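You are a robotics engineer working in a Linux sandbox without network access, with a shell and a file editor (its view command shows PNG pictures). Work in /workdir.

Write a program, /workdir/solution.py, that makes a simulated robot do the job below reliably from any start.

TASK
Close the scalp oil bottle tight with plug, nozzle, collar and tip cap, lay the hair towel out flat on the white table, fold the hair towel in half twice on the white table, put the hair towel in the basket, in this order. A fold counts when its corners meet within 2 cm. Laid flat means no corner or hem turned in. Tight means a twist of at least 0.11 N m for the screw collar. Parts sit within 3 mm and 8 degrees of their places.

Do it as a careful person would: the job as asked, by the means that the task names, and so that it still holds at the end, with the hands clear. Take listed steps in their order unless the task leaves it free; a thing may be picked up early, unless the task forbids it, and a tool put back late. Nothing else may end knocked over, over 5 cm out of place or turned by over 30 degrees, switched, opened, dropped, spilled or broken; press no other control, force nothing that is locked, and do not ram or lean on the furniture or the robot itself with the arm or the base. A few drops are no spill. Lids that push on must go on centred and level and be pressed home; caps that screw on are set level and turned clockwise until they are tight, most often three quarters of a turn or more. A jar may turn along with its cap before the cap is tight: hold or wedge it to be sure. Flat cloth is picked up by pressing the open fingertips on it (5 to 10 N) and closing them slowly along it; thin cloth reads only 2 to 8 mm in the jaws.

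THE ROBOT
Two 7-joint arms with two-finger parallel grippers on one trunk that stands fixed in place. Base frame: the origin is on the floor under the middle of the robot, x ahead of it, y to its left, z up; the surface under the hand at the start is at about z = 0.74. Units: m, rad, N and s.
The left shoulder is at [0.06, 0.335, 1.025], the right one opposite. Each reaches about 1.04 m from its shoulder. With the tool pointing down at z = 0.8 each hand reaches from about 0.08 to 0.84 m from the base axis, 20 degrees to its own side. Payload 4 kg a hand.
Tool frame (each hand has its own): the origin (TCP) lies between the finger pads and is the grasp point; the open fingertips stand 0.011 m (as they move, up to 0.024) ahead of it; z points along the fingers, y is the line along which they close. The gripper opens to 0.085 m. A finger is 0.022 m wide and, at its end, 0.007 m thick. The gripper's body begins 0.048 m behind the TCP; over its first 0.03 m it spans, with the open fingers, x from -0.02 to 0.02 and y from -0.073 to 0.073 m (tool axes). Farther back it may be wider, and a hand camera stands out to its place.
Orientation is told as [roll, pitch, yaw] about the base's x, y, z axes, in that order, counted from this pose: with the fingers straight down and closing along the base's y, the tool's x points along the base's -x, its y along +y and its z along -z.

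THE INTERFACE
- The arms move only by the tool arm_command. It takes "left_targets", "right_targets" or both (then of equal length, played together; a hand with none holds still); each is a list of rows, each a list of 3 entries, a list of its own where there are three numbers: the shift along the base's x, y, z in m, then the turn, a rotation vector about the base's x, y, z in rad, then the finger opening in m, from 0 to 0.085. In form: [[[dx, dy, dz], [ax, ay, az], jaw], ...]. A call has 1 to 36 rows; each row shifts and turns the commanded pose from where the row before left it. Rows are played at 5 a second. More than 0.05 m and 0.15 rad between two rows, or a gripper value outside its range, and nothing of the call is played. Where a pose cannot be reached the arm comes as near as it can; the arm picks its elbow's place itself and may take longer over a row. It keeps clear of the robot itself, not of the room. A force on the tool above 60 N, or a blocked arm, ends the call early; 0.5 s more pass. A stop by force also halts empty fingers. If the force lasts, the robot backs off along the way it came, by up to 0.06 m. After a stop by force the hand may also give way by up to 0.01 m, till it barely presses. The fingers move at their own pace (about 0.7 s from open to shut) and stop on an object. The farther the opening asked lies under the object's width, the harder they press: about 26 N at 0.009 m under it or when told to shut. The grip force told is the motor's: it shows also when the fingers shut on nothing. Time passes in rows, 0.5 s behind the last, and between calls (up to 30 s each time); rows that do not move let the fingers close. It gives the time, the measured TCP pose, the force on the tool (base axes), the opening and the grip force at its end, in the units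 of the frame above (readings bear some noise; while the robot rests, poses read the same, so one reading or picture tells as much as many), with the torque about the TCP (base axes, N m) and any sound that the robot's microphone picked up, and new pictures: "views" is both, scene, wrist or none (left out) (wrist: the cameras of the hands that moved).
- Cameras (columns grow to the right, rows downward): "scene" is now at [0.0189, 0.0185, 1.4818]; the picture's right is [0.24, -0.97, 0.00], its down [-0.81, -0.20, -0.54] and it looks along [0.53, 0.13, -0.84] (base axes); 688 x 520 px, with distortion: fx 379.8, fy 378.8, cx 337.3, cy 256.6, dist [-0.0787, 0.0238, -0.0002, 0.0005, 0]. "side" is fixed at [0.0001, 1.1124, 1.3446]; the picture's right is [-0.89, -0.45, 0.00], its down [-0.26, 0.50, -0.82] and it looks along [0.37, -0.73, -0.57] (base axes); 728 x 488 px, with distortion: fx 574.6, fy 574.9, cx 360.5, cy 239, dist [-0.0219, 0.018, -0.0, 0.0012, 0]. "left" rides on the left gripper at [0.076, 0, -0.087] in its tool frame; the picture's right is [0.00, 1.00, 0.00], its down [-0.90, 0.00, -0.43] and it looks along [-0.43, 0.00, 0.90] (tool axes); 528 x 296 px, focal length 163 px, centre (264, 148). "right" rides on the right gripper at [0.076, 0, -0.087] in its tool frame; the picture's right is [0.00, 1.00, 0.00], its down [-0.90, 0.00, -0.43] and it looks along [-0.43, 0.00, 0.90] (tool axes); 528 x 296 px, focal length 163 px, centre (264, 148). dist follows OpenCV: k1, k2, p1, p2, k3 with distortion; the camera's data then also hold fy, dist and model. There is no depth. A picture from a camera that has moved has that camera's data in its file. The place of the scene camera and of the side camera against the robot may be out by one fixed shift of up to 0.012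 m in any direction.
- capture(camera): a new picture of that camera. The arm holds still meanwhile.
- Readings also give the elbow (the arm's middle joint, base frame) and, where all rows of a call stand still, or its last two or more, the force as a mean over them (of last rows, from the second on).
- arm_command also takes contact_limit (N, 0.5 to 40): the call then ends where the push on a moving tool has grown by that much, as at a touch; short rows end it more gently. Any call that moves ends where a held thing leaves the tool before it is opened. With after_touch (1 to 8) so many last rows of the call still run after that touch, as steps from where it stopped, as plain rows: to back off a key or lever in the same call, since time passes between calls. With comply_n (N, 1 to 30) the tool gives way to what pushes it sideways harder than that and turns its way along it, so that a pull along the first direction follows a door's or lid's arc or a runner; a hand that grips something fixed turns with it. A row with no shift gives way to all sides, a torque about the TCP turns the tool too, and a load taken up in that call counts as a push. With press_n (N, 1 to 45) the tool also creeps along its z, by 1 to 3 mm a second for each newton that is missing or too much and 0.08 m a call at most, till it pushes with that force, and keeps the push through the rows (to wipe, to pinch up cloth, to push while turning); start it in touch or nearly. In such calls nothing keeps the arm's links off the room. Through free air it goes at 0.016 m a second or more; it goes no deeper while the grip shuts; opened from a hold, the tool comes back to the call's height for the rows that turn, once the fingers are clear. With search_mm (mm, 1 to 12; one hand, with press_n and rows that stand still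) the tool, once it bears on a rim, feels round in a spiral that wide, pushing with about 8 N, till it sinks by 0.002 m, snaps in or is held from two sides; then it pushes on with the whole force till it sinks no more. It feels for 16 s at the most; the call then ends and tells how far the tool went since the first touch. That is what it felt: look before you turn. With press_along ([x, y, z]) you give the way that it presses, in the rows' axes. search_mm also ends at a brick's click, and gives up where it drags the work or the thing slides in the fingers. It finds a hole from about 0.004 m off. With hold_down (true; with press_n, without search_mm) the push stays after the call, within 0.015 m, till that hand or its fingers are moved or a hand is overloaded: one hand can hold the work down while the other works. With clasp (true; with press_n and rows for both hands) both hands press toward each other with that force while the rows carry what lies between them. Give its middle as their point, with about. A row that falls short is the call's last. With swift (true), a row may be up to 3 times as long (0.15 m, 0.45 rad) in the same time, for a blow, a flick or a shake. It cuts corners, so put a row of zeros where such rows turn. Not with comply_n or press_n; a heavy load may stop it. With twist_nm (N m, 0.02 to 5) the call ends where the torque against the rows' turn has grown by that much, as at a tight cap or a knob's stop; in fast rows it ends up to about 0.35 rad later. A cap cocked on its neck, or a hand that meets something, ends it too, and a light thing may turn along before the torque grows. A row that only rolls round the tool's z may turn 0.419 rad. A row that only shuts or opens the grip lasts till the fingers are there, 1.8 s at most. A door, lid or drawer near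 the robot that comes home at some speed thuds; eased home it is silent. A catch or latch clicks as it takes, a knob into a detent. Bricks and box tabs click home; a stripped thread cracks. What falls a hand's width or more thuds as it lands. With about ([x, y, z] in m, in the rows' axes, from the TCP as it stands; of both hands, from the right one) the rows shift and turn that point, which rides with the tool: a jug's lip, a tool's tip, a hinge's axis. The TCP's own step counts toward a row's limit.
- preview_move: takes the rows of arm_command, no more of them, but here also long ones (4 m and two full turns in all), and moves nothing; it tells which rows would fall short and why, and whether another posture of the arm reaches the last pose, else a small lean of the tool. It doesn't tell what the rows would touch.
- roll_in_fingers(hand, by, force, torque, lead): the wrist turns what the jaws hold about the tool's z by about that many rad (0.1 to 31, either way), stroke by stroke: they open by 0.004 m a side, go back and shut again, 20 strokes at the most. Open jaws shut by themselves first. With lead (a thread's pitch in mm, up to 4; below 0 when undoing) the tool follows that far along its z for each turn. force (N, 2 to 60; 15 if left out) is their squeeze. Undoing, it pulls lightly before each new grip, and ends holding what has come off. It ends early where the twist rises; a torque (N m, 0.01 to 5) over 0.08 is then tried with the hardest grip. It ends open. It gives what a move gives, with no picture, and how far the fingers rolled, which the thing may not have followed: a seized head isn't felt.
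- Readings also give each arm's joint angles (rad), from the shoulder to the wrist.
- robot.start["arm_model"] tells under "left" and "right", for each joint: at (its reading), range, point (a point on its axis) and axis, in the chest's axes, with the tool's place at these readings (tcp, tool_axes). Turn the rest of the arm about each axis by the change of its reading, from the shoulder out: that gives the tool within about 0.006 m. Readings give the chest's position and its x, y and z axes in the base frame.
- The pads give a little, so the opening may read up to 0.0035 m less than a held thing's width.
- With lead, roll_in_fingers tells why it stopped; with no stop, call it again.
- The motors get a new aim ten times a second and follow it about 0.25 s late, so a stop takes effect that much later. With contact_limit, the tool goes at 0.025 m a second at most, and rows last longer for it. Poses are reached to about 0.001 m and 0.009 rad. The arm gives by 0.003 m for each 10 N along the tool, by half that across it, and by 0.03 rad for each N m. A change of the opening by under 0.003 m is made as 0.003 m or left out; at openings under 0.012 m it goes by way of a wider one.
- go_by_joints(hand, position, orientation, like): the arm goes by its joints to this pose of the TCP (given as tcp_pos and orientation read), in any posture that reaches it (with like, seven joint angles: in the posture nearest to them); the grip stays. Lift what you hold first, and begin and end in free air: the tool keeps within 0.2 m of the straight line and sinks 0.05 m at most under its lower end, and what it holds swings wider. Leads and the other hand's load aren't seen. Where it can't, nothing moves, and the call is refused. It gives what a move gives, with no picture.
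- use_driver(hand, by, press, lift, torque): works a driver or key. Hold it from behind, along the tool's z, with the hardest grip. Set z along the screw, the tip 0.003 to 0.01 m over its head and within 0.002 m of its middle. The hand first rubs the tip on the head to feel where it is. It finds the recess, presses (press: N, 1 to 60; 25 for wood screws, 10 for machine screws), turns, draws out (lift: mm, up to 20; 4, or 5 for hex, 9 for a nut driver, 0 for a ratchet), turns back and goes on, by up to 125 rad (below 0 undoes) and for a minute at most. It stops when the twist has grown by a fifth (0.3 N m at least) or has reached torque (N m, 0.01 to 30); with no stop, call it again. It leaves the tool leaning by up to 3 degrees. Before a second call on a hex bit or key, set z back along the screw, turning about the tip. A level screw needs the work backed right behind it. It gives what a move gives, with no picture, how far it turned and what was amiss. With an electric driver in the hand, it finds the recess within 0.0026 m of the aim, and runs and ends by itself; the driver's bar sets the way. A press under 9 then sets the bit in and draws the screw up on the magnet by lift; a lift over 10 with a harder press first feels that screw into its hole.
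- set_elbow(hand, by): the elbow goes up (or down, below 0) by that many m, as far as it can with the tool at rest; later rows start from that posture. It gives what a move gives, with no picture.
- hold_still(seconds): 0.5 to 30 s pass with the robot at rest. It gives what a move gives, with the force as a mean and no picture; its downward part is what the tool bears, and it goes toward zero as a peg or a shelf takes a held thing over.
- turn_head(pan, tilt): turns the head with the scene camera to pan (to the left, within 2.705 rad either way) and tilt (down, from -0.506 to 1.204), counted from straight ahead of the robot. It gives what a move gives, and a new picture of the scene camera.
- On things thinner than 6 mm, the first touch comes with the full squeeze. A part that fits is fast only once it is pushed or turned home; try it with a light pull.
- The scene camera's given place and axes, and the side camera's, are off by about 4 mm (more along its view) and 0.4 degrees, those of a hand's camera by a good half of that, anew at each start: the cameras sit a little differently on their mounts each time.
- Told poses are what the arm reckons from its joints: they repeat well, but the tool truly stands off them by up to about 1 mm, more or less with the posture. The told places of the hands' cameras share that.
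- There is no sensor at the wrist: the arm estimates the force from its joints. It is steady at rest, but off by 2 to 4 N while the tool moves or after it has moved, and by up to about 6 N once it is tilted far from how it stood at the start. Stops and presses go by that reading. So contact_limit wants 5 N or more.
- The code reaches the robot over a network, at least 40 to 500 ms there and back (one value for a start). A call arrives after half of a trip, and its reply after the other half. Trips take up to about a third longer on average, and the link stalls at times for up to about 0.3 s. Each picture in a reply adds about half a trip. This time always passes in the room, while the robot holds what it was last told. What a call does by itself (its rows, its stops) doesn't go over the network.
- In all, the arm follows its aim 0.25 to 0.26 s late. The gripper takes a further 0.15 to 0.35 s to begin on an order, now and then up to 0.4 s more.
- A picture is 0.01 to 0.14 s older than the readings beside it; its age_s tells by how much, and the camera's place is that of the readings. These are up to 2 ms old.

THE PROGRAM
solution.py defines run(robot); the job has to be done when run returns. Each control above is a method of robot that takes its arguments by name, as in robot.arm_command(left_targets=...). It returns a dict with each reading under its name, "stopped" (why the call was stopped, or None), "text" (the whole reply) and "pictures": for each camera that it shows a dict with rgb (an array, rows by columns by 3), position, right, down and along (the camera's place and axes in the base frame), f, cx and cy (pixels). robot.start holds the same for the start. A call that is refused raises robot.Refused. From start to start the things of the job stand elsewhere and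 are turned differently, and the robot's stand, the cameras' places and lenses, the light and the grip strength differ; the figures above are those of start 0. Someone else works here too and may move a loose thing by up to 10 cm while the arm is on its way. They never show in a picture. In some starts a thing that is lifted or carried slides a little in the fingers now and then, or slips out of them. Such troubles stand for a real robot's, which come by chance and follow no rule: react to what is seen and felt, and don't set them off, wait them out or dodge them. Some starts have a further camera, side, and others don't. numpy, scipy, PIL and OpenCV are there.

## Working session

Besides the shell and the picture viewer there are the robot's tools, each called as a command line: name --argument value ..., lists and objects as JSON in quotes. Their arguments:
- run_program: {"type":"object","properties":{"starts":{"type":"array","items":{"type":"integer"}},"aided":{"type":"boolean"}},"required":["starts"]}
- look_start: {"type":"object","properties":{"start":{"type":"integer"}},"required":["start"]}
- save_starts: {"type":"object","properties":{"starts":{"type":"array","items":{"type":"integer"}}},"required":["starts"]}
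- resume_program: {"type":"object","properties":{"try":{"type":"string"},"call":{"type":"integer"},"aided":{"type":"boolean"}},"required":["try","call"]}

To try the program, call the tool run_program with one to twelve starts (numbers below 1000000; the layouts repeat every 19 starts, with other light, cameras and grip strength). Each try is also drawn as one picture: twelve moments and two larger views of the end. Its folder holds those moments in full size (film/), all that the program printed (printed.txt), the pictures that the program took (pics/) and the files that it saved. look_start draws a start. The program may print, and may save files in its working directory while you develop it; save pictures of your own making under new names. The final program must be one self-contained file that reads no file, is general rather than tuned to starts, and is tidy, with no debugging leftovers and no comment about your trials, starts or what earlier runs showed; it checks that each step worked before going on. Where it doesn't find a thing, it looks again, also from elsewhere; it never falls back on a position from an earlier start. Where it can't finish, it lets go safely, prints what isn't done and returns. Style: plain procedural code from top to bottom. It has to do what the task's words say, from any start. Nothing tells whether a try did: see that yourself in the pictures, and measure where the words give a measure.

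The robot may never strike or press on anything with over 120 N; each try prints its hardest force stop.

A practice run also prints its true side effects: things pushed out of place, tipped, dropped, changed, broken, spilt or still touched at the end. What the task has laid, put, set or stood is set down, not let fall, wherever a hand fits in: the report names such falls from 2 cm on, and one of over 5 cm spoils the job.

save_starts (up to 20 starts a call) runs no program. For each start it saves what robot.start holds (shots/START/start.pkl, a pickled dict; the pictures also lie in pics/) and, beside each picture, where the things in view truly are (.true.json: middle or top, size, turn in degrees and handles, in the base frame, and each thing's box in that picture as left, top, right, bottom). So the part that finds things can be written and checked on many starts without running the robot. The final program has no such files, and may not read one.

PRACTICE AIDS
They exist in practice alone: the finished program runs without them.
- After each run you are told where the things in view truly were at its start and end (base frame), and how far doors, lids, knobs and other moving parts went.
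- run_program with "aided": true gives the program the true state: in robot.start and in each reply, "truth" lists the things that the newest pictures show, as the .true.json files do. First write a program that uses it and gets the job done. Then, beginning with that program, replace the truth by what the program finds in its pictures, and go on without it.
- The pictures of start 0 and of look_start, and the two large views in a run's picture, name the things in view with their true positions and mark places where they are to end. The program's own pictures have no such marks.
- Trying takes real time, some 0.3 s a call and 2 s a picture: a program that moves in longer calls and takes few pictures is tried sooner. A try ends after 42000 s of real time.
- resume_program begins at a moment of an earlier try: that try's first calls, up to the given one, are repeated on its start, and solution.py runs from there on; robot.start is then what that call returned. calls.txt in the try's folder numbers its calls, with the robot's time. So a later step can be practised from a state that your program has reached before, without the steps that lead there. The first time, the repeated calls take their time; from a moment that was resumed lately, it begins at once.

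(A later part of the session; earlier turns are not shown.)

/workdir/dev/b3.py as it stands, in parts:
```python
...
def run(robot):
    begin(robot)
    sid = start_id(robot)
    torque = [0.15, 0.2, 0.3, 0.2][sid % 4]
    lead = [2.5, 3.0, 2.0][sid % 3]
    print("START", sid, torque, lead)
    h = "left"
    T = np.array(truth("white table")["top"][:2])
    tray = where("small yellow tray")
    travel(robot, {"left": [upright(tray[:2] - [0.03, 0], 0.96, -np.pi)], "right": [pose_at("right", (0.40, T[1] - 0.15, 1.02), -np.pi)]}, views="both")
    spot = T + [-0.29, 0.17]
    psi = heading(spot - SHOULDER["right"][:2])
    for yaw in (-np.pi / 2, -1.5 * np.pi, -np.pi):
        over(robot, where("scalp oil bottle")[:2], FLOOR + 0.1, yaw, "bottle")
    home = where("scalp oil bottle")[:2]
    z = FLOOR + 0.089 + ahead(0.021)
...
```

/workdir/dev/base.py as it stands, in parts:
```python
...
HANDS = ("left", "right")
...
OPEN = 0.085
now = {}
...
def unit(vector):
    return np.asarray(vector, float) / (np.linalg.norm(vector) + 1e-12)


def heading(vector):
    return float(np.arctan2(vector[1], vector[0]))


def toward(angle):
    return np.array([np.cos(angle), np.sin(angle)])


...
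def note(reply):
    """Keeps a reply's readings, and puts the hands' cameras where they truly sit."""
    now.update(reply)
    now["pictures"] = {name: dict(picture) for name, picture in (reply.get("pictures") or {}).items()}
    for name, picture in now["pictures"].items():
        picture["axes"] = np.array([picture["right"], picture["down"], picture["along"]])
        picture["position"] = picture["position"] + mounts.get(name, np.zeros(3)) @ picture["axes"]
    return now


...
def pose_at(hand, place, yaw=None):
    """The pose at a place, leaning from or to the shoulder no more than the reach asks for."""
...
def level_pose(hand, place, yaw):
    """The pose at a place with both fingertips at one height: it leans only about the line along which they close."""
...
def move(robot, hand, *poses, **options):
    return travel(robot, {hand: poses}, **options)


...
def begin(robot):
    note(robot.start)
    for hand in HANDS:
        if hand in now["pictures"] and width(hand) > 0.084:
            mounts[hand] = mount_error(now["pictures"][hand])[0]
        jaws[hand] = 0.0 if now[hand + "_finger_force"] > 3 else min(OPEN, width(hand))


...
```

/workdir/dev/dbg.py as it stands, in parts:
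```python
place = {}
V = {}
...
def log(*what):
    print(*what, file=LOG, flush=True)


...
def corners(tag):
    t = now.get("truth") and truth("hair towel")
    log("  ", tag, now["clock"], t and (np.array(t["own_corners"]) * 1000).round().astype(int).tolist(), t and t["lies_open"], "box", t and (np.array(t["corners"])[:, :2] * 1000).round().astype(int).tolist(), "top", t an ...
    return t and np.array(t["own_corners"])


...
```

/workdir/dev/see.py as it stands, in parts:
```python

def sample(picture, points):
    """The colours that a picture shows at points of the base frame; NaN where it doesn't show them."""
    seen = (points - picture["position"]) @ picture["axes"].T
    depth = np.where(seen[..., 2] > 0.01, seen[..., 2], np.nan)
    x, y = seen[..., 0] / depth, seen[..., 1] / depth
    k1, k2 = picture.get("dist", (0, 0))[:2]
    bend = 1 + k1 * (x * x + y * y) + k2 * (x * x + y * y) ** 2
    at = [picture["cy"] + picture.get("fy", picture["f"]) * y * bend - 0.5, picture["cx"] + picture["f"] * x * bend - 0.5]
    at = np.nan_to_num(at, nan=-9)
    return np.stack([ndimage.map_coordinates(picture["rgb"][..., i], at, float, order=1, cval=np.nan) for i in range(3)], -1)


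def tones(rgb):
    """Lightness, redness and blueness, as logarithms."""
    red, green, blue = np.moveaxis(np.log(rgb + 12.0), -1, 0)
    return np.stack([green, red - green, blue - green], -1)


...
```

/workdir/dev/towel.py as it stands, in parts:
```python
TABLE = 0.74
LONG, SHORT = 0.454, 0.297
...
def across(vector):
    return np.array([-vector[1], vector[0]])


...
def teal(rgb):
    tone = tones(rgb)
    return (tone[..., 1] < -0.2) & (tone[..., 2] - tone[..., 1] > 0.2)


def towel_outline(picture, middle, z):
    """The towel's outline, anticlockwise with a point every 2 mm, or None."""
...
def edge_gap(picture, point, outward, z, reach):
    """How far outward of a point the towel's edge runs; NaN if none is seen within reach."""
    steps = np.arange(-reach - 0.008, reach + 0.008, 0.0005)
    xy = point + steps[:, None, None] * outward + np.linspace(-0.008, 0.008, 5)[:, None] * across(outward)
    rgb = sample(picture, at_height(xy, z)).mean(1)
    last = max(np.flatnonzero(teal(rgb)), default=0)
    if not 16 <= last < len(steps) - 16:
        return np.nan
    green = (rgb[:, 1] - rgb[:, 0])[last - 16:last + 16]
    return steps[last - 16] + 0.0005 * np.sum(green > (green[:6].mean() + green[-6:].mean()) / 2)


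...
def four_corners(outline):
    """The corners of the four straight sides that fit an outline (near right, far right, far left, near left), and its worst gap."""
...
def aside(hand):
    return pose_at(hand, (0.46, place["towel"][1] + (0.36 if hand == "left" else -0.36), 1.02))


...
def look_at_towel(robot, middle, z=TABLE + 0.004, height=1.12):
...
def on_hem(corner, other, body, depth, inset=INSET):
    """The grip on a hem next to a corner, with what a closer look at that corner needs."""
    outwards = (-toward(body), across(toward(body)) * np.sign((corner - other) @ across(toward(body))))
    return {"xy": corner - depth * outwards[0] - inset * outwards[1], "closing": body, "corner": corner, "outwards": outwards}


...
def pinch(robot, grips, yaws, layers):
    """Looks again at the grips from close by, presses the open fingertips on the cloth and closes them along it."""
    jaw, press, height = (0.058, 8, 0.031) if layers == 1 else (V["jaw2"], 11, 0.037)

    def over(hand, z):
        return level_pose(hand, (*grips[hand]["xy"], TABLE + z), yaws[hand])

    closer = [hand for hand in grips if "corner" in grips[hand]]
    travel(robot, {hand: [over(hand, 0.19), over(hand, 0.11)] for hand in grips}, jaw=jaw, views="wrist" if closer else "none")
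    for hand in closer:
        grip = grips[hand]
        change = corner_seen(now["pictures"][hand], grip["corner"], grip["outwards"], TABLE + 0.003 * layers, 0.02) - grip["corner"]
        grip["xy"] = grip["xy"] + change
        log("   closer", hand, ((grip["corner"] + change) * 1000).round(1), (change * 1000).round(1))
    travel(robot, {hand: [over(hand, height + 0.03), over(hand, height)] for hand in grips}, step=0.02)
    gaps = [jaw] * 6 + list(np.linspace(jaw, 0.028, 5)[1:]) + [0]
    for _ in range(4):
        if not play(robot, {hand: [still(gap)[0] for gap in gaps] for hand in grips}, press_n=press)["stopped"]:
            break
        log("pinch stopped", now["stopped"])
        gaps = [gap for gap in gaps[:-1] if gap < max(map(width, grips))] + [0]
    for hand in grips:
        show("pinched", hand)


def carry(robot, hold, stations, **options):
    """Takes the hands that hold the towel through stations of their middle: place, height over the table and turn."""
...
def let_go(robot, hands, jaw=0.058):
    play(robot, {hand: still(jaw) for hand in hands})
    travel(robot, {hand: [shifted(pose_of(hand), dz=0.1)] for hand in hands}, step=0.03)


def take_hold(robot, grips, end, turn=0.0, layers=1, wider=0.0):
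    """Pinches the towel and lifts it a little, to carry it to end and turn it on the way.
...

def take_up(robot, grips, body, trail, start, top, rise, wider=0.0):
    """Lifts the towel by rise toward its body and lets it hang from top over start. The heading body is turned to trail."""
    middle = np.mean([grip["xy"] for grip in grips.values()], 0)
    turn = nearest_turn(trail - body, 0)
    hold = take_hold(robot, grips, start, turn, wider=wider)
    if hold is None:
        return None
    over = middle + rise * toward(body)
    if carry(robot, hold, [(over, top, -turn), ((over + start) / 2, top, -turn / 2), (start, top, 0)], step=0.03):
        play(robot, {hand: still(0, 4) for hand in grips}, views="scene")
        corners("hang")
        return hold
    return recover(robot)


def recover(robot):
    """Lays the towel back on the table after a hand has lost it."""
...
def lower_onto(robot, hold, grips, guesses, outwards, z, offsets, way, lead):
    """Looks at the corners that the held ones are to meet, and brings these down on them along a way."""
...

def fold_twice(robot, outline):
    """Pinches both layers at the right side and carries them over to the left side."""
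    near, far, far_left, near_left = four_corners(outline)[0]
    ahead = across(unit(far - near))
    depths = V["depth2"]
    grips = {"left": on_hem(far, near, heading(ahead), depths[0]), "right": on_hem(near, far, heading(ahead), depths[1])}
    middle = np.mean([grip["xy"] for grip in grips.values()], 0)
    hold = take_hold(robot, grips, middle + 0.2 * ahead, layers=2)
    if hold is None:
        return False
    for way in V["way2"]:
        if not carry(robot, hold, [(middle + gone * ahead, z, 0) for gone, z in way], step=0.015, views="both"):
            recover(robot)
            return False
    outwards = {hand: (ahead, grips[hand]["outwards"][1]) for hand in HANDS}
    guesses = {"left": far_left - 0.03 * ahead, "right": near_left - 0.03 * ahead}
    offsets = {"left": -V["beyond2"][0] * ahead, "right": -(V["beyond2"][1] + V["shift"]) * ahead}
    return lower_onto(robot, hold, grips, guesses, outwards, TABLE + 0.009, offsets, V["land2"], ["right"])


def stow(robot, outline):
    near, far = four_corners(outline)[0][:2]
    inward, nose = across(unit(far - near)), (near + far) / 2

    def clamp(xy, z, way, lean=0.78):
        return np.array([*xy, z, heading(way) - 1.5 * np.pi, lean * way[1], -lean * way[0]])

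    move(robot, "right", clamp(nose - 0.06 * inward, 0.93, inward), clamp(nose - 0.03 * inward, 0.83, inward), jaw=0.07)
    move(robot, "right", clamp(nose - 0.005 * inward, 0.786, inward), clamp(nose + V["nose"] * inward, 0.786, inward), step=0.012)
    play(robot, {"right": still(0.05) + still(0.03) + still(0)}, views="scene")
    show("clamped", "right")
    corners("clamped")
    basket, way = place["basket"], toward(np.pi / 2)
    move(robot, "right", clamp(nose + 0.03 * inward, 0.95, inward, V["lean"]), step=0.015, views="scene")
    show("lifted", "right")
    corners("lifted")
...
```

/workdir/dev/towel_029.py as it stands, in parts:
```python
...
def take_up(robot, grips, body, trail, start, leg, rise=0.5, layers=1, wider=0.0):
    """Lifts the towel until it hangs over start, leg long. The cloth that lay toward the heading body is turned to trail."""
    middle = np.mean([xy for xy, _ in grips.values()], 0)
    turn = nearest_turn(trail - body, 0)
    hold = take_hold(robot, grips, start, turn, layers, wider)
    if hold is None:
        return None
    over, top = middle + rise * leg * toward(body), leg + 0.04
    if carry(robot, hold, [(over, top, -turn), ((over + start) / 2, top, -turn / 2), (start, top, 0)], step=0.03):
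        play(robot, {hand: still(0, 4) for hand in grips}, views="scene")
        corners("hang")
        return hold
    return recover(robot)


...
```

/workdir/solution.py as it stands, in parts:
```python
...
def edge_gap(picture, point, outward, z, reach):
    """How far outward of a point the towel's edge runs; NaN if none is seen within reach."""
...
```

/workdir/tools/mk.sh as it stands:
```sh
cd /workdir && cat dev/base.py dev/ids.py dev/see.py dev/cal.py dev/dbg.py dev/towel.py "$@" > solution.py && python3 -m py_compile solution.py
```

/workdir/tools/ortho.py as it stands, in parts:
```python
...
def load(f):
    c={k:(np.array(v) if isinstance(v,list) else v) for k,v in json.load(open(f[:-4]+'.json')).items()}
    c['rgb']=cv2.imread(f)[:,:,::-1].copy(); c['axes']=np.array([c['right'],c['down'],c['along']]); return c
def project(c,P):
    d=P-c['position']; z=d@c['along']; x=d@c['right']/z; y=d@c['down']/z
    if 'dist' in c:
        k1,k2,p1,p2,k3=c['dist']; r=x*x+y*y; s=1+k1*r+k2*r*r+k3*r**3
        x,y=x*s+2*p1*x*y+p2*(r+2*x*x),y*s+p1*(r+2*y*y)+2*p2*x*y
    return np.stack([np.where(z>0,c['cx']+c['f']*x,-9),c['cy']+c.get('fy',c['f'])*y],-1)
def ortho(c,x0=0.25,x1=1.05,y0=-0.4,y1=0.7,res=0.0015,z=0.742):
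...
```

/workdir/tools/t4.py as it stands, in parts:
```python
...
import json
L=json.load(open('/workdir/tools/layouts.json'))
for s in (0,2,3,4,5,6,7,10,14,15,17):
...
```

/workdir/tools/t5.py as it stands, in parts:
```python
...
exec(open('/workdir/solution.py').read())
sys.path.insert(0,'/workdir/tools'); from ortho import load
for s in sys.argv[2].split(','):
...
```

```bash
cd /workdir && cat > tools/t12.py <<'E'
import sys,os; sys.path.insert(0,'/workdir'); sys.path.insert(0,'/workdir/tools')
os.chdir('/tmp')
from ortho import load, ortho
from solution import *
os.chdir('/workdir')
p=load('runs/030_start6/pics/085_right.png'); p['position']=p['position']+np.array([0.00261846,-0.0018152,-0.00137384])@p['axes']
print(p['position'], p.get('age_s'))
for inset in (0.01,0.02,0.027,0.04,0.052):
    print(inset, 0.274+edge_gap(p,np.array([0.332+inset,0.274]),np.array([0,1.]),0.749,0.04))
cv2.imwrite('v/a.png',ortho(p,0.28,0.5,0.05,0.35,0.0004,0.749))
import json
L=json.load(open('tools/layouts.json'))
print(sorted((tuple(v['white table'].get('top',v['white table'].get('centre'))[:2]),k) for k,v in L.items()))
E
python3 tools/t12.py
```

```text
[0.28446592 0.13151495 0.9518583 ] 0.048
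0.01 0.24900000000000003
0.02 0.25700000000000006
0.027 0.25200000000000006
0.04 0.24600000000000002
0.052 0.25600000000000006Traceback (most recent call last):
  File "/workdir/tools/t12.py", line 13, in <module>
    print(sorted((tuple(v['white table'].get('top',v['white table'].get('centre'))[:2]),k) for k,v in L.items()))
          ~~~~~~^^^^^^^^^^^^^^^^^^^^^^^^^^^^^^^^^^^^^^^^^^^^^^^^^^^^^^^^^^^^^^^^^^^^^^^^^^^^^^^^^^^^^^^^^^^^^^^^
  File "/workdir/tools/t12.py", line 13, in <genexpr>
    print(sorted((tuple(v['white table'].get('top',v['white table'].get('centre'))[:2]),k) for k,v in L.items()))
                        ~^^^^^^^^^^^^^^^
KeyError: 'white table'
```

View /workdir/v/a.png

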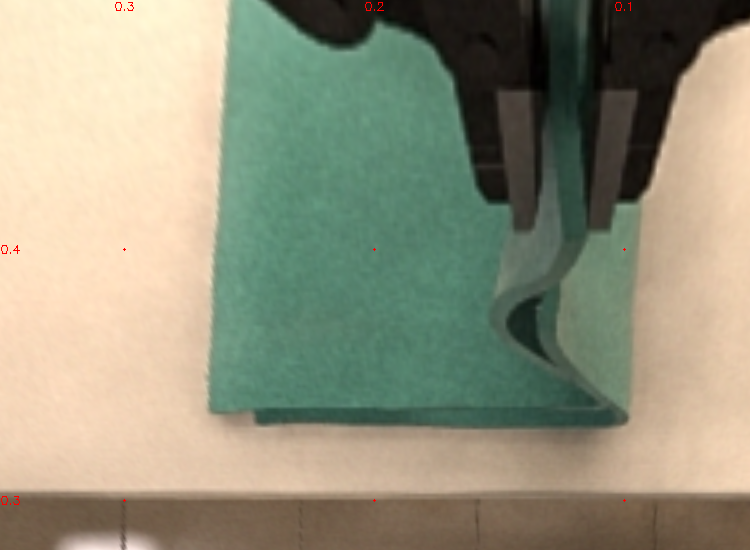

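```bash
cd /workdir && python3 - <<'E'
import re
s=open('dev/see.py').read()
s=s.replace('''
def sample(picture, points):''','''
def balanced(rgb):
    """A picture without its colour cast: the palest part of it, the table, comes out grey."""
    pale = rgb.min(2)
    white = np.median(rgb[pale >= np.percentile(pale, 85)], axis=0)
    return rgb * (200 / white)


def sample(picture, points):''',1)
open('dev/see.py','w').write(s)
s=open('dev/base.py').read()
s=s.replace('''        picture["axes"] = np.array(''','''        picture["rgb"] = balanced(picture["rgb"])
        picture["axes"] = np.array(''',1)
open('dev/base.py','w').write(s)
E
sh tools/mk.sh dev/r2.py; cat > tools/t13.py <<'E'
import sys,os,glob; sys.path.insert(0,'/workdir'); sys.path.insert(0,'/workdir/tools')
os.chdir('/tmp')
from ortho import load, ortho
from solution import *
os.chdir('/workdir')
for r in sorted(glob.glob('runs/029_*')+glob.glob('runs/030*')):
    for h in ('left','right'):
        out=[];out2=[]
        for f in sorted(glob.glob(r+'/pics/*_%s.png'%h))[1:14]:
            rgb=cv2.imread(f)[...,::-1]
            b=balanced(rgb); t=tones(b); m=ndimage.binary_erosion(t[...,1]<-0.2,iterations=3)
            if m.sum()>1500:
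                out.append(np.r_[np.median(t[m],0),np.percentile((t[...,2]-t[...,1])[m],10)]); out2.append(np.median(tones(rgb.astype(float))[m],0))
        if out: print(r[5:],h[0],len(out),np.min(out,0).round(2),np.max(out,0).round(2),'raw',np.median(out2,0).round(2))
E
python3 tools/t13.py; python3 - <<'E'
import json
L=json.load(open('/workdir/tools/layouts.json'))
print(sorted((round(v['basket']['centre'][0]+.17,2),round(v['basket']['centre'][1]+.36,2),k) for k,v in L.items() if 'basket' in v))
E
```

```text
029_start0 l 9 [ 4.82 -0.52 -0.03  0.1 ] [ 5.05 -0.44 -0.01  0.45] raw [ 5.03 -0.5  -0.07]
029_start0 r 9 [ 4.89 -0.52  0.01  0.35] [ 4.97 -0.46  0.03  0.45] raw [ 4.93 -0.45 -0.07]
029_start1 l 6 [ 4.74 -0.52 -0.03  0.09] [ 4.98 -0.44 -0.02  0.45] raw [ 4.92 -0.44 -0.14]
029_start1 r 6 [ 4.94 -0.5   0.    0.35] [ 5.04 -0.46  0.02  0.44] raw [ 4.94 -0.4  -0.12]
029_start10 l 9 [ 4.78 -0.51 -0.03  0.07] [ 5.01 -0.43 -0.01  0.46] raw [ 5.09 -0.48 -0.1 ]
029_start10 r 9 [ 4.93 -0.5   0.    0.32] [ 4.98 -0.47  0.02  0.47] raw [ 5.   -0.49 -0.08]
029_start14 l 9 [ 4.9  -0.44 -0.13 -0.06] [ 5.13 -0.38 -0.05  0.02] raw [ 5.24 -0.44 -0.14]
029_start14 r 7 [ 4.9  -0.51 -0.01  0.36] [ 5.04 -0.45 -0.01  0.45] raw [ 5.08 -0.48 -0.08]
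029_start15 l 9 [ 4.77 -0.53 -0.03  0.1 ] [ 4.95 -0.46 -0.02  0.14] raw [ 4.78 -0.47 -0.12]
029_start15 r 8 [ 4.91 -0.5   0.    0.37] [ 4.96 -0.43  0.01  0.44] raw [ 4.92 -0.37 -0.13]
029_start17 l 4 [ 4.9  -0.48 -0.04  0.03] [ 5.06 -0.42 -0.03  0.33] raw [ 5.12 -0.45 -0.15]
029_start17 r 3 [ 4.98 -0.49 -0.    0.41] [ 5.03 -0.44  0.    0.46] raw [ 5.14 -0.4  -0.15]
029_start2 l 9 [ 4.8  -0.51 -0.03  0.08] [ 5.03 -0.43 -0.01  0.4 ] raw [ 5.14 -0.44 -0.14]
029_start2 r 9 [ 4.91 -0.49  0.    0.33] [ 4.99 -0.46  0.03  0.46] raw [ 5.03 -0.42 -0.11]
029_start3 l 8 [ 4.81 -0.52 -0.03  0.09] [ 5.06 -0.45 -0.01  0.47] raw [ 5.08 -0.54 -0.05]
029_start3 r 8 [ 4.98 -0.49 -0.    0.34] [ 5.05 -0.44  0.01  0.44] raw [ 5.19 -0.47 -0.08]
029_start4 l 9 [ 4.81 -0.55 -0.03  0.1 ] [ 5.07 -0.47 -0.01  0.48] raw [ 4.88 -0.52 -0.07]
029_start4 r 9 [ 4.9  -0.49  0.01  0.33] [ 4.97 -0.46  0.01  0.46] raw [ 4.92 -0.48 -0.08]
029_start5 l 9 [ 4.76 -0.54 -0.03  0.06] [ 4.98 -0.46 -0.02  0.47] raw [ 4.8  -0.47 -0.13]
029_start5 r 8 [ 4.97 -0.5  -0.01  0.4 ] [ 5.   -0.47 -0.    0.45] raw [ 4.94 -0.42 -0.14]
029_start6 l 5 [ 4.77 -0.51 -0.02  0.09] [ 5.01 -0.43 -0.01  0.46] raw [ 5.03 -0.49 -0.08]
029_start6 r 5 [ 4.92 -0.4  -0.01  0.3 ] [ 5.01 -0.32  0.03  0.36] raw [ 5.14 -0.34 -0.16]
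029_start7 l 11 [ 4.83 -0.44 -0.12 -0.06] [ 5.13 -0.35 -0.04  0.37] raw [ 5.24 -0.44 -0.12]
029_start7 r 12 [ 4.67 -0.51 -0.06  0.3 ] [ 5.18 -0.41  0.02  0.41] raw [ 5.04 -0.4  -0.15]
030_start6 l 13 [ 4.51 -0.5  -0.04  0.09] [ 5.11 -0.39 -0.    0.34] raw [ 4.98 -0.46 -0.08]
030_start6 r 13 [ 4.64 -0.47 -0.08  0.23] [ 5.17 -0.36  0.04  0.42] raw [ 5.12 -0.36 -0.16]
[(0.61, 0.17, '7'), (0.61, 0.22, '2'), (0.65, 0.22, '13'), (0.66, 0.13, '12'), (0.67, 0.07, '1'), (0.67, 0.07, '11'), (0.67, 0.12, '18'), (0.67, 0.12, '3'), (0.67, 0.12, '8'), (0.67, 0.12, '9'), (0.67, 0.17, '0'), (0.67, 0.17, '16'), (0.67, 0.17, '6'), (0.67, 0.22, '10'), (0.67, 0.22, '4'), (0.67, 0.27, '15'), (0.72, 0.27, '5'), (0.77, 0.22, '14'), (0.77, 0.22, '17')]
```

```bash
cd /workdir && python3 - <<'E'
s=open('dev/towel.py').read()
s=s.replace("last = max(np.flatnonzero(teal(rgb)), default=0)","last = max(np.flatnonzero(tones(rgb)[:, 1] < -0.18), default=0)")
s=s.replace('''(0.058, 8, 0.031) if layers == 1 else (V["jaw2"], 11, 0.037)''','''{1: (0.058, 8, 0.031), 2: (V["jaw2"], 11, 0.037), 4: (V["jaw4"], V["press4"], 0.047)}[layers]''')
s=s.replace('''def take_up(robot, grips, body, trail, start, top, rise, wider=0.0):''','''def take_up(robot, grips, body, trail, start, top, rise, wider=0.0, layers=1):''')
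s=s.replace('''hold = take_hold(robot, grips, start, turn, wider=wider)''','''hold = take_hold(robot, grips, start, turn, layers, wider)''')
a=s.index("def fold_twice")
s=s[:a]+'''def fold_twice(robot, outline):
    """Pinches both layers at the right side and carries them over to the left side."""
    near, far, far_left, near_left = four_corners(outline)[0]
    ahead = across(unit(far - near))
    grips = {"left": on_hem(far, near, heading(ahead), V["depth2"][0]), "right": on_hem(near, far, heading(ahead), V["depth2"][1])}
    middle = np.mean([grip["xy"] for grip in grips.values()], 0)
    hold = take_hold(robot, grips, middle + 0.2 * ahead, layers=2)
    if hold is None:
        return False
    for way in V["way2"]:
        if not carry(robot, hold, [(middle + gone * ahead, z, 0) for gone, z in way], step=0.015, views="both"):
            recover(robot)
            return False
    outwards = {hand: (ahead, grips[hand]["outwards"][1]) for hand in HANDS}
    guesses = {"left": far_left - 0.03 * ahead, "right": near_left - 0.03 * ahead}
    offsets = {"left": -V["beyond2"][0] * ahead, "right": -V["beyond2"][1] * ahead}
    return lower_onto(robot, hold, grips, guesses, outwards, TABLE + 0.009, offsets, V["land2"], ["right"])


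def stow(robot, outline):
    """Pinches all layers at the near side, next to the corners, and lays the towel into the basket, far side first."""
    right, _, _, left = four_corners(outline)[0]
    body = heading(across(right - left))
    grips = {"right": on_hem(left, right, body, V["depth4"], V["inset4"])}
    tail, ahead = place["basket"] + [LONG / 4, SHORT / 4 - V["inset4"]], toward(np.pi)
    stations = [(tail + gone * ahead, z, 0) for gone, z in V["way4"]]
    hold = take_up(robot, grips, body, 0, stations[0][0], stations[0][1], 0.1, layers=4)
    if hold is None:
        return False
    for station in stations[1:]:
        if not carry(robot, hold, [station], step=0.015, views="both"):
            break
    let_go(robot, grips)
    return True
'''
open('dev/towel.py','w').write(s)
E
cat > dev/r2.py <<'E'


def run(robot):
    begin(robot)
    V.update(actions=9, depth=0.010, low=0.035, shift=0.010, beyond1=0.035, jaw2=0.07, depth2=(0.018, 0.018), beyond2=(0.052, 0.062),
             way1=[[(-0.07, 0.41), (0.06, 0.41)], [(0.255, 0.2)], [(0.17, 0.175)]], land1=[(0.075, 0.13), (0.03, 0.075), (0.0, 0.045)],
             way2=[[(0.03, 0.075), (0.115, 0.125)]], land2=[(0.042, 0.105), (0.012, 0.072), (0.0, 0.06)],
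             jaw4=0.075, press4=15, depth4=0.02, inset4=0.055, way4=[(-0.012, 0.275), (-0.008, 0.215), (0.03, 0.175), (0.11, 0.1), (0.155, 0.06), (0.175, 0.05)])
    log("START", mounts)
    T = np.array([0.665, 0.172])
    place.update(towel=T + [-0.11, -0.033], edge=T[0] - 0.35, basket=np.array([0.495, -0.188]))
    note(robot.start)
    outline = towel_outline(now["pictures"]["left"], place["towel"] - [0.09, 0.0], TABLE + 0.008)
    if not fold_twice(robot, outline):
        return
    outline = look_at_towel(robot, place["towel"] + [-0.09, 0.04], TABLE + 0.02, 0.98)
    log("FOLD2", now["clock"])
    move(robot, "left", aside("left"))
    stow(robot, outline)
    log("STOWED", now["clock"])
    move(robot, "right", pose_at("right", (*place["basket"], 1.0), -np.pi), jaw=OPEN, views="both")
    corners("END")
E
sh tools/mk.sh dev/r2.py; cat tools/mock.py
```

```text
import sys,os,glob,pickle,json
os.makedirs('/tmp/mock',exist_ok=True); os.chdir('/tmp/mock')
exec(open('/workdir/solution.py').read())
sys.path.insert(0,'/workdir/tools'); from ortho import load
class Mock:
    class Refused(Exception): pass
    def __init__(s,start,pics):
        s.start=pickle.load(open(f'/workdir/shots/{start}/start.pkl','rb'))
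        s.start['truth']=json.load(open(f'/workdir/shots/{start}/pics/000_scene.true.json'))['things']
        s.r={k:v for k,v in s.start.items() if k!='pictures'}; s.pics=pics; s.n=0; s.worst=0
    def arm_command(s,views=None,**k):
        for h in HANDS:
            rows=k.get(h+'_targets')
            if not rows: continue
            p=np.array(s.r[h+'_tcp_pos'],float); R=Rotation.from_euler('xyz',s.r[h+'_orientation'])
            j=list(s.r[h+'_joint angles']); y0=pose_of(h)[3]-easy_yaw(h,p)
            for d,a,jaw in rows:
                assert np.linalg.norm(d)<=.05 and np.linalg.norm(a)<=.15,(d,a)
                e=easy_yaw(h,p); p=p+d; R=Rotation.from_rotvec(a)*R; y0+=a[2]-(easy_yaw(h,p)-e)
                s.worst=max(s.worst,abs(y0))
            j[6]=y0*(-1 if h=='left' else 1); j[1]=.4; j[2]=0
            s.r.update({h+'_tcp_pos':p.tolist(),h+'_orientation':R.as_euler('xyz').tolist(),h+'_width':max(jaw,.008),h+'_joint angles':j})
        s.r['clock']=round(s.r['clock']+.2*len(next(v for kk,v in k.items() if kk.endswith('targets')))+.8,1); s.r['stopped']=None; s.r['text']=''
        out=dict(s.r)
        if views=='wrist': out['pictures']={'left':load(s.pics[min(s.n,len(s.pics)-1)])}; s.n+=1
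        return out
    def go_by_joints(s,**k): raise s.Refused('mock')
run_,start=sys.argv[1],int(sys.argv[2])
pics=sorted(glob.glob(f'/workdir/runs/{run_}_start{start}/pics/*_left.png'))[2:]
if len(sys.argv)>3: pics=[pics[int(i)] for i in sys.argv[3].split(',')]
m=Mock(start,pics); run(m); print('worst wrist',m.worst,m.r['clock'])
```

resume_program --try "030_start6" --call 58 --aided true

```text
start 6: the program ran to its end; ended at 260 s after 26 calls; force stops 0; side effects: none; picture: runs/031_start6/film.png
truly, at the start (base frame, m): scalp oil bottle middle [0.557, 0.481, 0.794], turned -91.0 degrees; nozzle middle [0.487, 0.452, 0.763], turned -91.0 degrees; drip plug middle [0.488, 0.51, 0.753], turned -91.0 degrees; screw collar middle [0.425, 0.455, 0.753], turned -91.0 degrees; tip cap middle [0.428, 0.511, 0.752], turned -91.0 degrees; hair towel middle [0.529, 0.164, 0.766], its own corners [[0.596, 0.236, 0.743], [0.527, 0.178, 0.743], [0.398, 0.239, 0.743], [0.573, 0.116, 0.783]], 20% lying open; white table top [0.665, 0.172, 0.74], turned 90.0 degrees; towel basket top [0.495, -0.188, 0.744], turned -90.0 degrees; basket middle [0.495, -0.188, 0.762], turned -90.0 degrees; small yellow tray middle [0.497, 0.482, 0.745], turned -91.0 degrees
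truly, at the end (base frame, m): scalp oil bottle middle [0.557, 0.481, 0.794], turned -91.0 degrees; nozzle middle [0.487, 0.452, 0.763], turned -91.0 degrees; drip plug middle [0.488, 0.51, 0.753], turned -91.0 degrees; screw collar middle [0.425, 0.455, 0.753], turned -91.0 degrees; tip cap middle [0.428, 0.511, 0.752], turned -91.0 degrees; hair towel middle [0.512, -0.178, 0.762], its own corners [[0.378, -0.145, 0.749], [0.384, -0.128, 0.748], [0.519, -0.124, 0.747], [0.381, -0.152, 0.756]], 25% lying open; white table top [0.665, 0.172, 0.74], turned 90.0 degrees; towel basket top [0.495, -0.188, 0.744], turned -90.0 degrees; basket middle [0.495, -0.188, 0.762], turned -90.0 degrees; small yellow tray middle [0.497, 0.482, 0.745], turned -91.0 degrees; mini blender base middle [0.739, -0.103, 0.782], turned -90.0 degrees; yellow t-shirt middle [0.722, 0.433, 0.772], its own corners (two of the hem, then the upper outer ends) [[0.801, 0.438, 0.741], [0.729, 0.429, 0.741], [0.673, 0.531, 0.741], [0.777, 0.356, 0.741]], the middle of its top edge [0.638, 0.456, 0.745], 21% lying open; brush cushion middle [0.584, -0.547, 0.746], turned -5.0 degrees
```

```bash
cd /workdir && cut -c1-220 runs/031_start6/log.txt; ls runs/031_start6/pics/*.png | xargs -n1 basename | tr '\n' ' '; tail -n 28 runs/031_start6/calls.txt | tr '\n' ';' | sed 's/ s arm_command//g'
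```

```text
START {'left': array([0.0011692 , 0.00019146, 0.00330052]), 'right': array([ 0.00260836, -0.00187321, -0.0009861 ])}
   closer left [554.7  -7.9] [-2.5 -0.5]
   closer right [333.1 -10.4] [-4.  -3.5]
pinched t 204.6 r 533 l [0.53, 0.01, 0.769, -3.14, 0.004, -0.009] F [-1.2, 1.8, 11.1] w 0.014 35.2
pinched t 204.6 r 533 r [0.362, 0.009, 0.77, 0.002, 0.009, -0.009] F [0.7, -0.2, 11.7] w 0.007 32.0
carry [([0.525, 0.01, 0.788, -3.142, -0.002, 0.009], 0.0137, [-0.9, 0.8, 0.5]), ([0.358, 0.005, 0.788, 0.002, -0.005, 0.005], 0.0051, [0.5, 0.8, 0.4])]
carry [([0.532, 0.126, 0.865, -3.143, -0.009, 0.005], 0.0137, [0.2, -1.5, -0.3]), ([0.364, 0.125, 0.865, 0.001, -0.007, 0.005], 0.0051, [1.2, 1.3, 0.2])]
   carried 208.2 [[339, 126, 855], [341, 275, 747], [337, 261, 743], [347, 125, 846]] 0.3 box [[341, 275], [334, 96], [563, 99], [564, 260]] top 0.866
   targets [array([566. , 266.9]), array([336. , 274.5])]
AIM [0.4466 0.2136] -0.001
carry [([0.53, 0.174, 0.844, -3.135, 0.003, 0.0], 0.0137, [-2.4, 0.7, 0.9]), ([0.363, 0.17, 0.844, 0.002, 0.003, 0.001], 0.0051, [-0.7, 0.2, 1.1])]
   carried 210.1 [[338, 170, 835], [341, 275, 747], [337, 261, 743], [346, 169, 825]] 0.29 box [[341, 275], [334, 104], [562, 113], [564, 260]] top 0.845
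carry [([0.53, 0.202, 0.811, -3.145, -0.002, -0.005], 0.0137, [-1.9, 0.2, 1.1]), ([0.363, 0.2, 0.812, 0.002, 0.003, 0.001], 0.0051, [0.3, 1.4, 0.4])]
   carried 211.7 [[338, 201, 803], [341, 275, 747], [337, 261, 743], [346, 200, 793]] 0.27 box [[341, 275], [334, 116], [562, 118], [564, 260]] top 0.812
carry [([0.531, 0.215, 0.8, -3.136, 0.002, -0.005], 0.0137, [-1.6, 1.5, 0.1]), ([0.363, 0.213, 0.8, 0.002, -0.004, -0.004], 0.0051, [0.4, -0.1, 0.7])]
   carried 213.0 [[338, 213, 790], [341, 275, 747], [337, 261, 743], [346, 212, 781]] 0.27 box [[334, 119], [562, 119], [564, 261], [341, 275]] top 0.8
   look 1 221.6 [[335, 260, 754], [341, 276, 747], [337, 261, 743], [338, 254, 761]] 0.27 box [[334, 119], [562, 119], [564, 260], [341, 276]] top 0.774
   quad [[330, 120], [560, 119], [557, 260], [341, 277]] 0.0081 tips [([0.331, 0.122], 1.55), ([0.557, 0.124], 1.73), ([0.559, 0.26], 1.61), ([0.348, 0.274], 1.82)] hems []
FOLD2 221.6
   closer right [335.6 277.8] [-5.   0.8]
pinched t 234.6 r 817 r [0.357, 0.224, 0.775, -1.644, 0.014, -0.017] F [3.5, -0.8, 16.3] w 0.0148 35.9
carry [([0.346, 0.219, 0.782, -1.635, -0.006, 0.013], 0.0137, [0.9, -0.3, 2.4])]
carry [([0.62, -0.169, 1.014, -1.585, -0.011, 0.0], 0.0137, [0.8, 0.5, 0.1])]
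   hang 243.1 [[606, -135, 1006], [591, -134, 1001], [558, -124, 813], [615, -143, 1020]] 0.13 box [[521, -206], [536, -228], [694, -200], [621, -89]] top 1.026
carry [([0.618, -0.169, 0.954, -1.571, 0.005, 0.003], 0.0133, [0.3, 0.8, 0.2])]
   carried 245.6 [[603, -136, 947], [587, -134, 940], [564, -133, 752], [612, -144, 960]] 0.14 box [[538, -239], [660, -248], [686, -162], [588, -112]] top 0.966
carry [([0.578, -0.168, 0.916, -1.571, -0.004, 0.0], 0.0133, [0.5, -0.5, 0.3])]
   carried 247.2 [[563, -134, 908], [548, -133, 901], [567, -132, 751], [573, -143, 921]] 0.15 box [[538, -197], [611, -267], [689, -183], [630, -88]] top 0.927
carry [([0.498, -0.169, 0.84, -1.578, 0.002, -0.0], 0.0137, [-0.3, 0.0, -0.3])]
   carried 249.5 [[484, -135, 832], [469, -131, 822], [563, -129, 749], [493, -144, 845]] 0.2 box [[469, -131], [515, -244], [668, -203], [633, -85]] top 0.851
carry [([0.453, -0.169, 0.799, -1.578, 0.002, -0.0], 0.0133, [0.6, -0.4, 0.2])]
   carried 251.2 [[439, -135, 791], [424, -131, 781], [536, -126, 747], [448, -144, 804]] 0.22 box [[424, -131], [462, -233], [644, -213], [607, -82]] top 0.81
carry [([0.434, -0.169, 0.791, -1.578, 0.002, -0.002], 0.0137, [1.8, 0.4, 1.3])]
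   carried 252.4 [[419, -135, 783], [404, -132, 773], [520, -124, 747], [429, -143, 796]] 0.22 box [[404, -132], [433, -225], [630, -211], [590, -80]] top 0.802
STOWED 256.3
   END 259.5 [[378, -145, 749], [384, -128, 748], [519, -124, 747], [381, -152, 756]] 0.25 box [[384, -128], [411, -223], [630, -212], [589, -80]] top 0.79
083_left.png 083_right.png 084_left.png 084_right.png 089_left.png 089_right.png 089_scene.png 090_left.png 090_right.png 090_scene.png 091_left.png 091_right.png 091_scene.png 092_left.png 092_right.png 092_scene.png 095_left.png 095_right.png 098_right.png 104_scene.png 105_right.png 105_scene.png 106_right.png 106_scene.png 107_right.png 107_scene.png 108_right.png 108_scene.png 109_right.png 109_scene.png 112_right.png 112_scene.png 57 189.3;58 192.1;59 197.9;60 199.7;61 204.6;62 205.6;63 208.2;64 210.1;65 211.7;66 213.0;67 214.8;68 216.2;69 221.6;70 224.3;71 227.6;72 229.3;73 234.6;74 236.3;75 241.7;76 243.1;77 245.6;78 247.2;79 249.5;80 251.2;81 252.4;82 254.2;83 256.3;84 259.5;
```

```bash
cd /workdir && python3 tools/mont.py runs/031_start6/pics/{098_right,105_right,107_right,109_right,112_right}.png runs/031_start6/pics/104_scene.png -c 2 -s 1.2 2>&1 | tail -1; cat tools/mont.py | head -20
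```

```text
import cv2,sys,numpy as np,argparse
a=argparse.ArgumentParser(); a.add_argument('files',nargs='+'); a.add_argument('-c',type=int,default=3); a.add_argument('-s',type=float,default=1); a.add_argument('-x',default=None); a.add_argument('-o',default='v/a.png')
a=a.parse_args()
ims=[]
for f in a.files:
    im=cv2.imread(f)
    if a.x:
        l,t,r,b=map(int,a.x.split(',')); im=im[t:b,l:r]
    im=cv2.resize(im,None,fx=a.s,fy=a.s,interpolation=cv2.INTER_CUBIC if a.s>1 else cv2.INTER_AREA)
    p=f.split('/'); cv2.putText(im,(p[1] if len(p)>2 else '')+' '+p[-1][:-4],(3,12),0,0.42,(0,0,255),1)
    ims.append(im)
H=max(i.shape[0] for i in ims); W=max(i.shape[1] for i in ims)
ims=[cv2.copyMakeBorder(i,0,H-i.shape[0],0,W-i.shape[1],0) for i in ims]
c=min(a.c,len(ims))
while len(ims)%c: ims.append(ims[0]*0)
cv2.imwrite(a.o,np.vstack([np.hstack(ims[j:j+c]) for j in range(0,len(ims),c)]))
```

View /workdir/v/a.png

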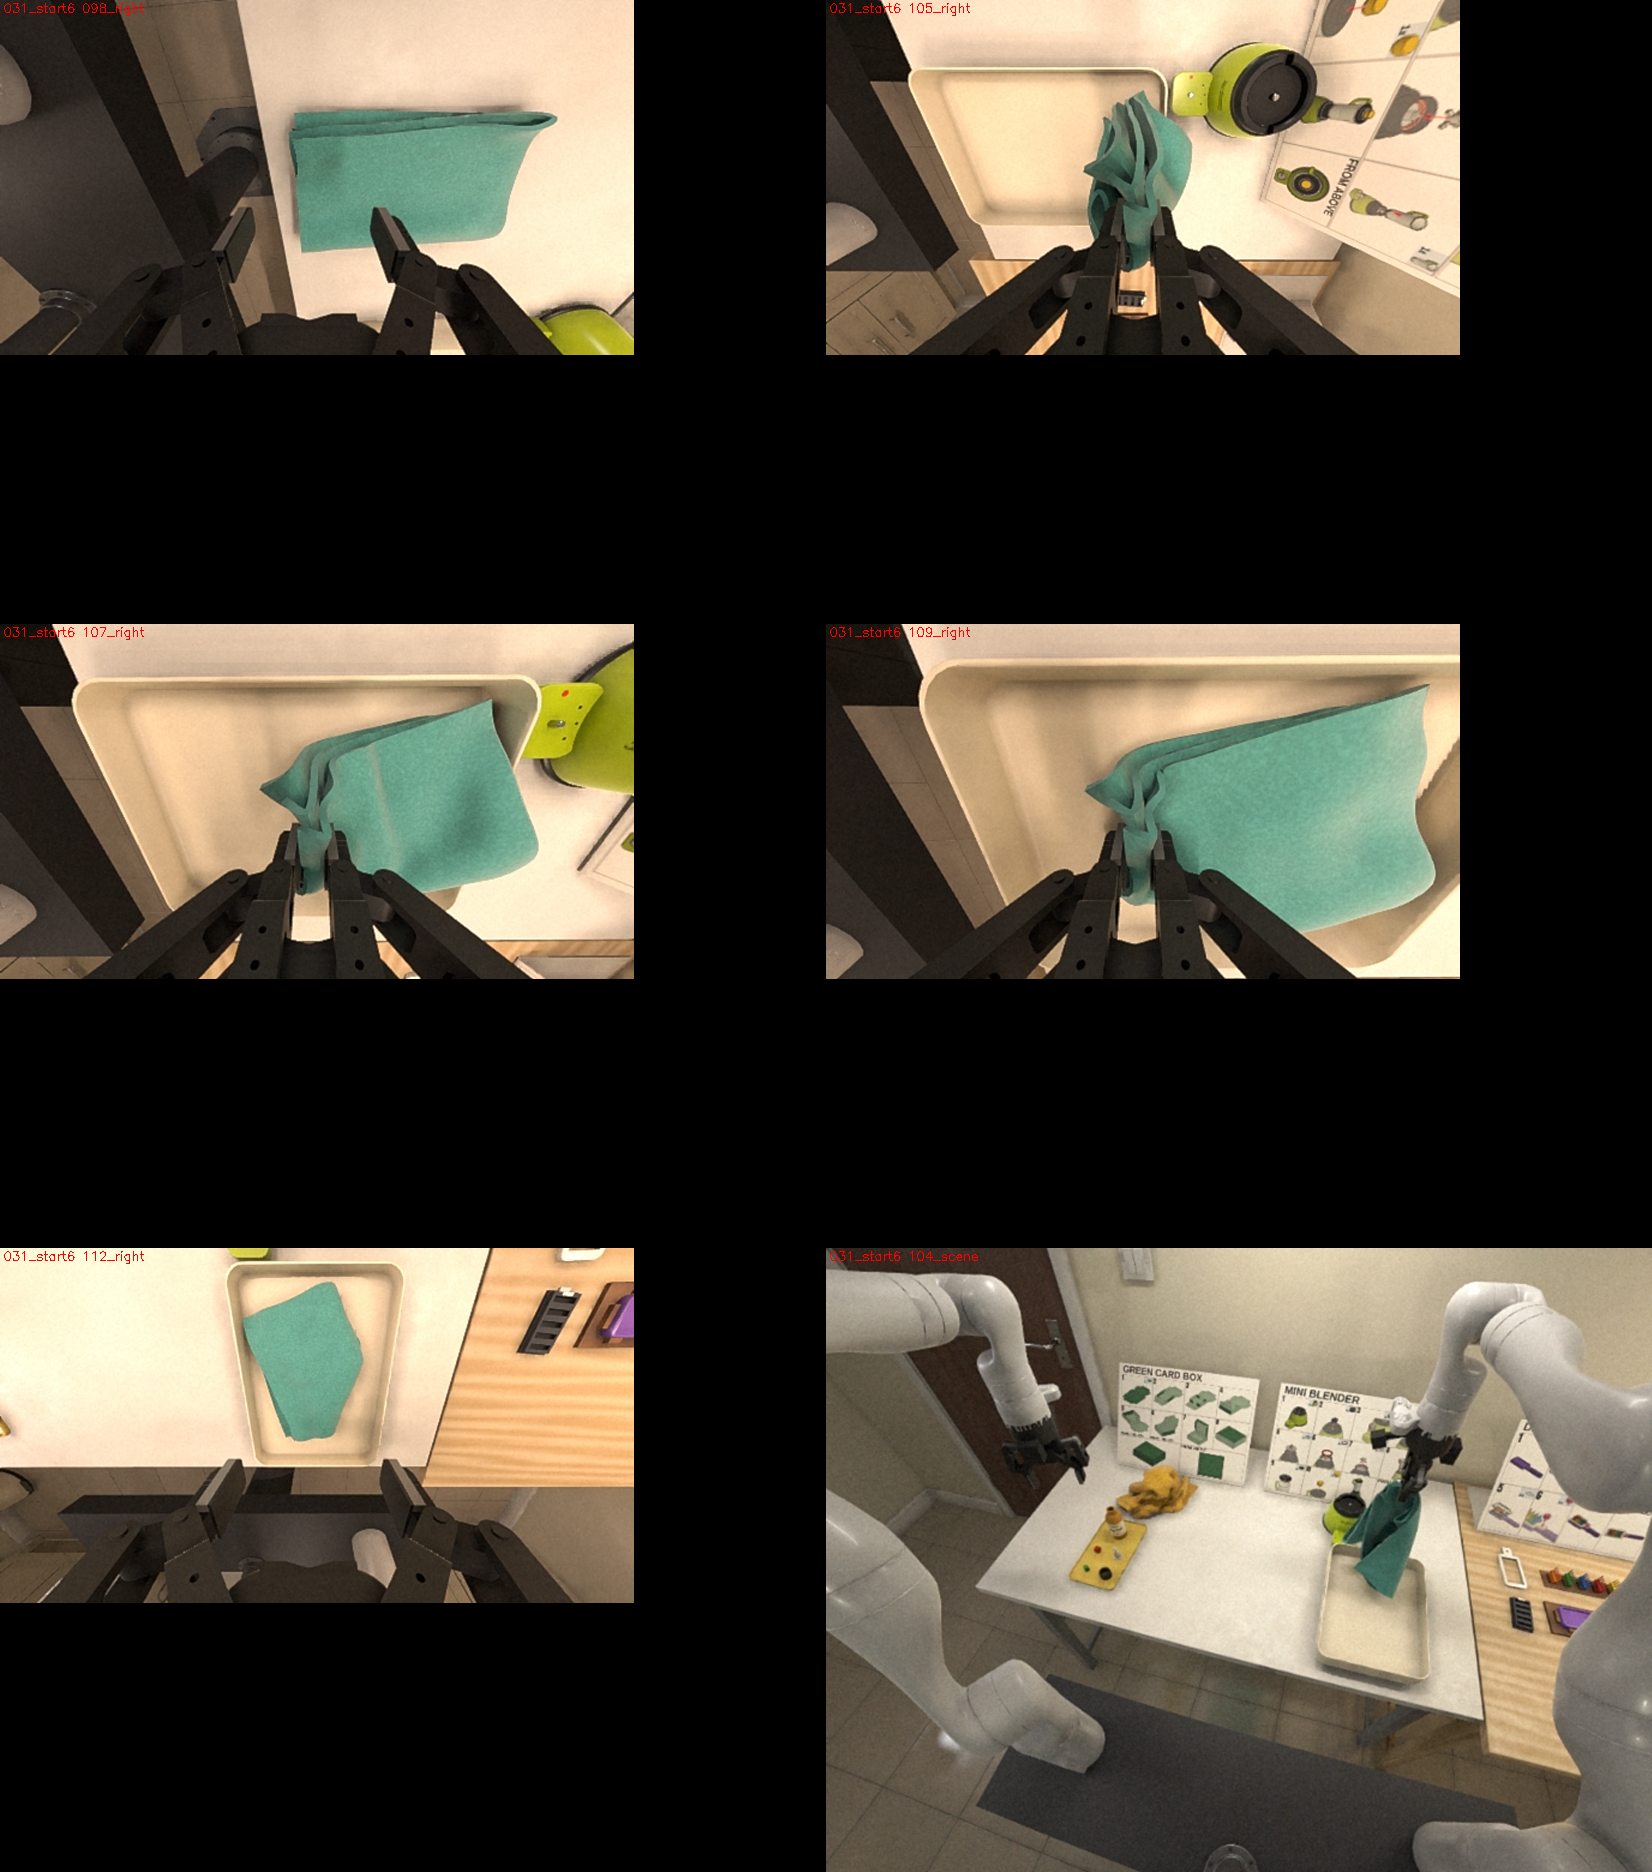

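```bash
cd /workdir && python3 - <<'E'
s=open('dev/towel.py').read()
s=s.replace('''        return level_pose(hand, (*grips[hand]["xy"], TABLE + z), yaws[hand])
''','''        tilt = -grips[hand].get("tilt", 0) * across(toward(grips[hand]["closing"]))
        return level_pose(hand, (*grips[hand]["xy"], TABLE + z), yaws[hand]) + [0, 0, 0, 0, *tilt]
''')
s=s.replace('''    grips = {"right": on_hem(left, right, body, V["depth4"], V["inset4"])}
''','''    grips = {"right": on_hem(left, right, body, V["depth4"], V["inset4"]) | {"tilt": V["tilt"]}}
''')
open('dev/towel.py','w').write(s)
s=open('dev/r2.py').read()
s=s.replace("depth4=0.02, inset4=0.055","tilt=0.15, depth4=0.025, inset4=0.078")
a=s.index('    outline = towel_outline'); b=s.index('    move(robot, "left", aside')
s=s[:a]+'''    outline = towel_outline(now["pictures"]["left"], place["towel"] + [-0.09, 0.04], TABLE + 0.012)
'''+s[b:]
open('dev/r3.py','w').write(s)
E
sh tools/mk.sh dev/r3.py
```

```text
(no output)
```

resume_program --try "031_start6" --call 69 --aided true

```text
start 6: the program ran to its end; ended at 257 s after 15 calls; force stops 0; side effects: none; picture: runs/032_start6/film.png
truly, at the start (base frame, m): scalp oil bottle middle [0.557, 0.481, 0.794], turned -91.0 degrees; nozzle middle [0.487, 0.452, 0.763], turned -91.0 degrees; drip plug middle [0.488, 0.51, 0.753], turned -91.0 degrees; screw collar middle [0.425, 0.455, 0.753], turned -91.0 degrees; tip cap middle [0.428, 0.511, 0.752], turned -91.0 degrees; hair towel middle [0.529, 0.164, 0.766], its own corners [[0.596, 0.236, 0.743], [0.527, 0.178, 0.743], [0.398, 0.239, 0.743], [0.573, 0.116, 0.783]], 20% lying open; white table top [0.665, 0.172, 0.74], turned 90.0 degrees; towel basket top [0.495, -0.188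, 0.744], turned -90.0 degrees; basket middle [0.495, -0.188, 0.762], turned -90.0 degrees; small yellow tray middle [0.497, 0.482, 0.745], turned -91.0 degrees
truly, at the end (base frame, m): scalp oil bottle middle [0.557, 0.481, 0.794], turned -91.0 degrees; nozzle middle [0.487, 0.452, 0.763], turned -91.0 degrees; drip plug middle [0.488, 0.51, 0.753], turned -91.0 degrees; screw collar middle [0.425, 0.455, 0.753], turned -91.0 degrees; tip cap middle [0.428, 0.511, 0.752], turned -91.0 degrees; hair towel middle [0.487, -0.189, 0.756], its own corners [[0.373, -0.133, 0.758], [0.38, -0.114, 0.748], [0.37, -0.136, 0.747], [0.374, -0.14, 0.764]], 27% lying open; white table top [0.665, 0.172, 0.74], turned 90.0 degrees; towel basket top [0.495, -0.188, 0.744], turned -90.0 degrees; basket middle [0.495, -0.188, 0.762], turned -90.0 degrees; small yellow tray middle [0.497, 0.482, 0.745], turned -91.0 degrees; mini blender base middle [0.739, -0.103, 0.782], turned -90.0 degrees; yellow t-shirt middle [0.722, 0.433, 0.772], its own corners (two of the hem, then the upper outer ends) [[0.801, 0.438, 0.741], [0.729, 0.429, 0.741], [0.673, 0.531, 0.741], [0.777, 0.356, 0.741]], the middle of its top edge [0.638, 0.456, 0.745], 21% lying open; brush cushion middle [0.584, -0.547, 0.746], turned -5.0 degrees
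```

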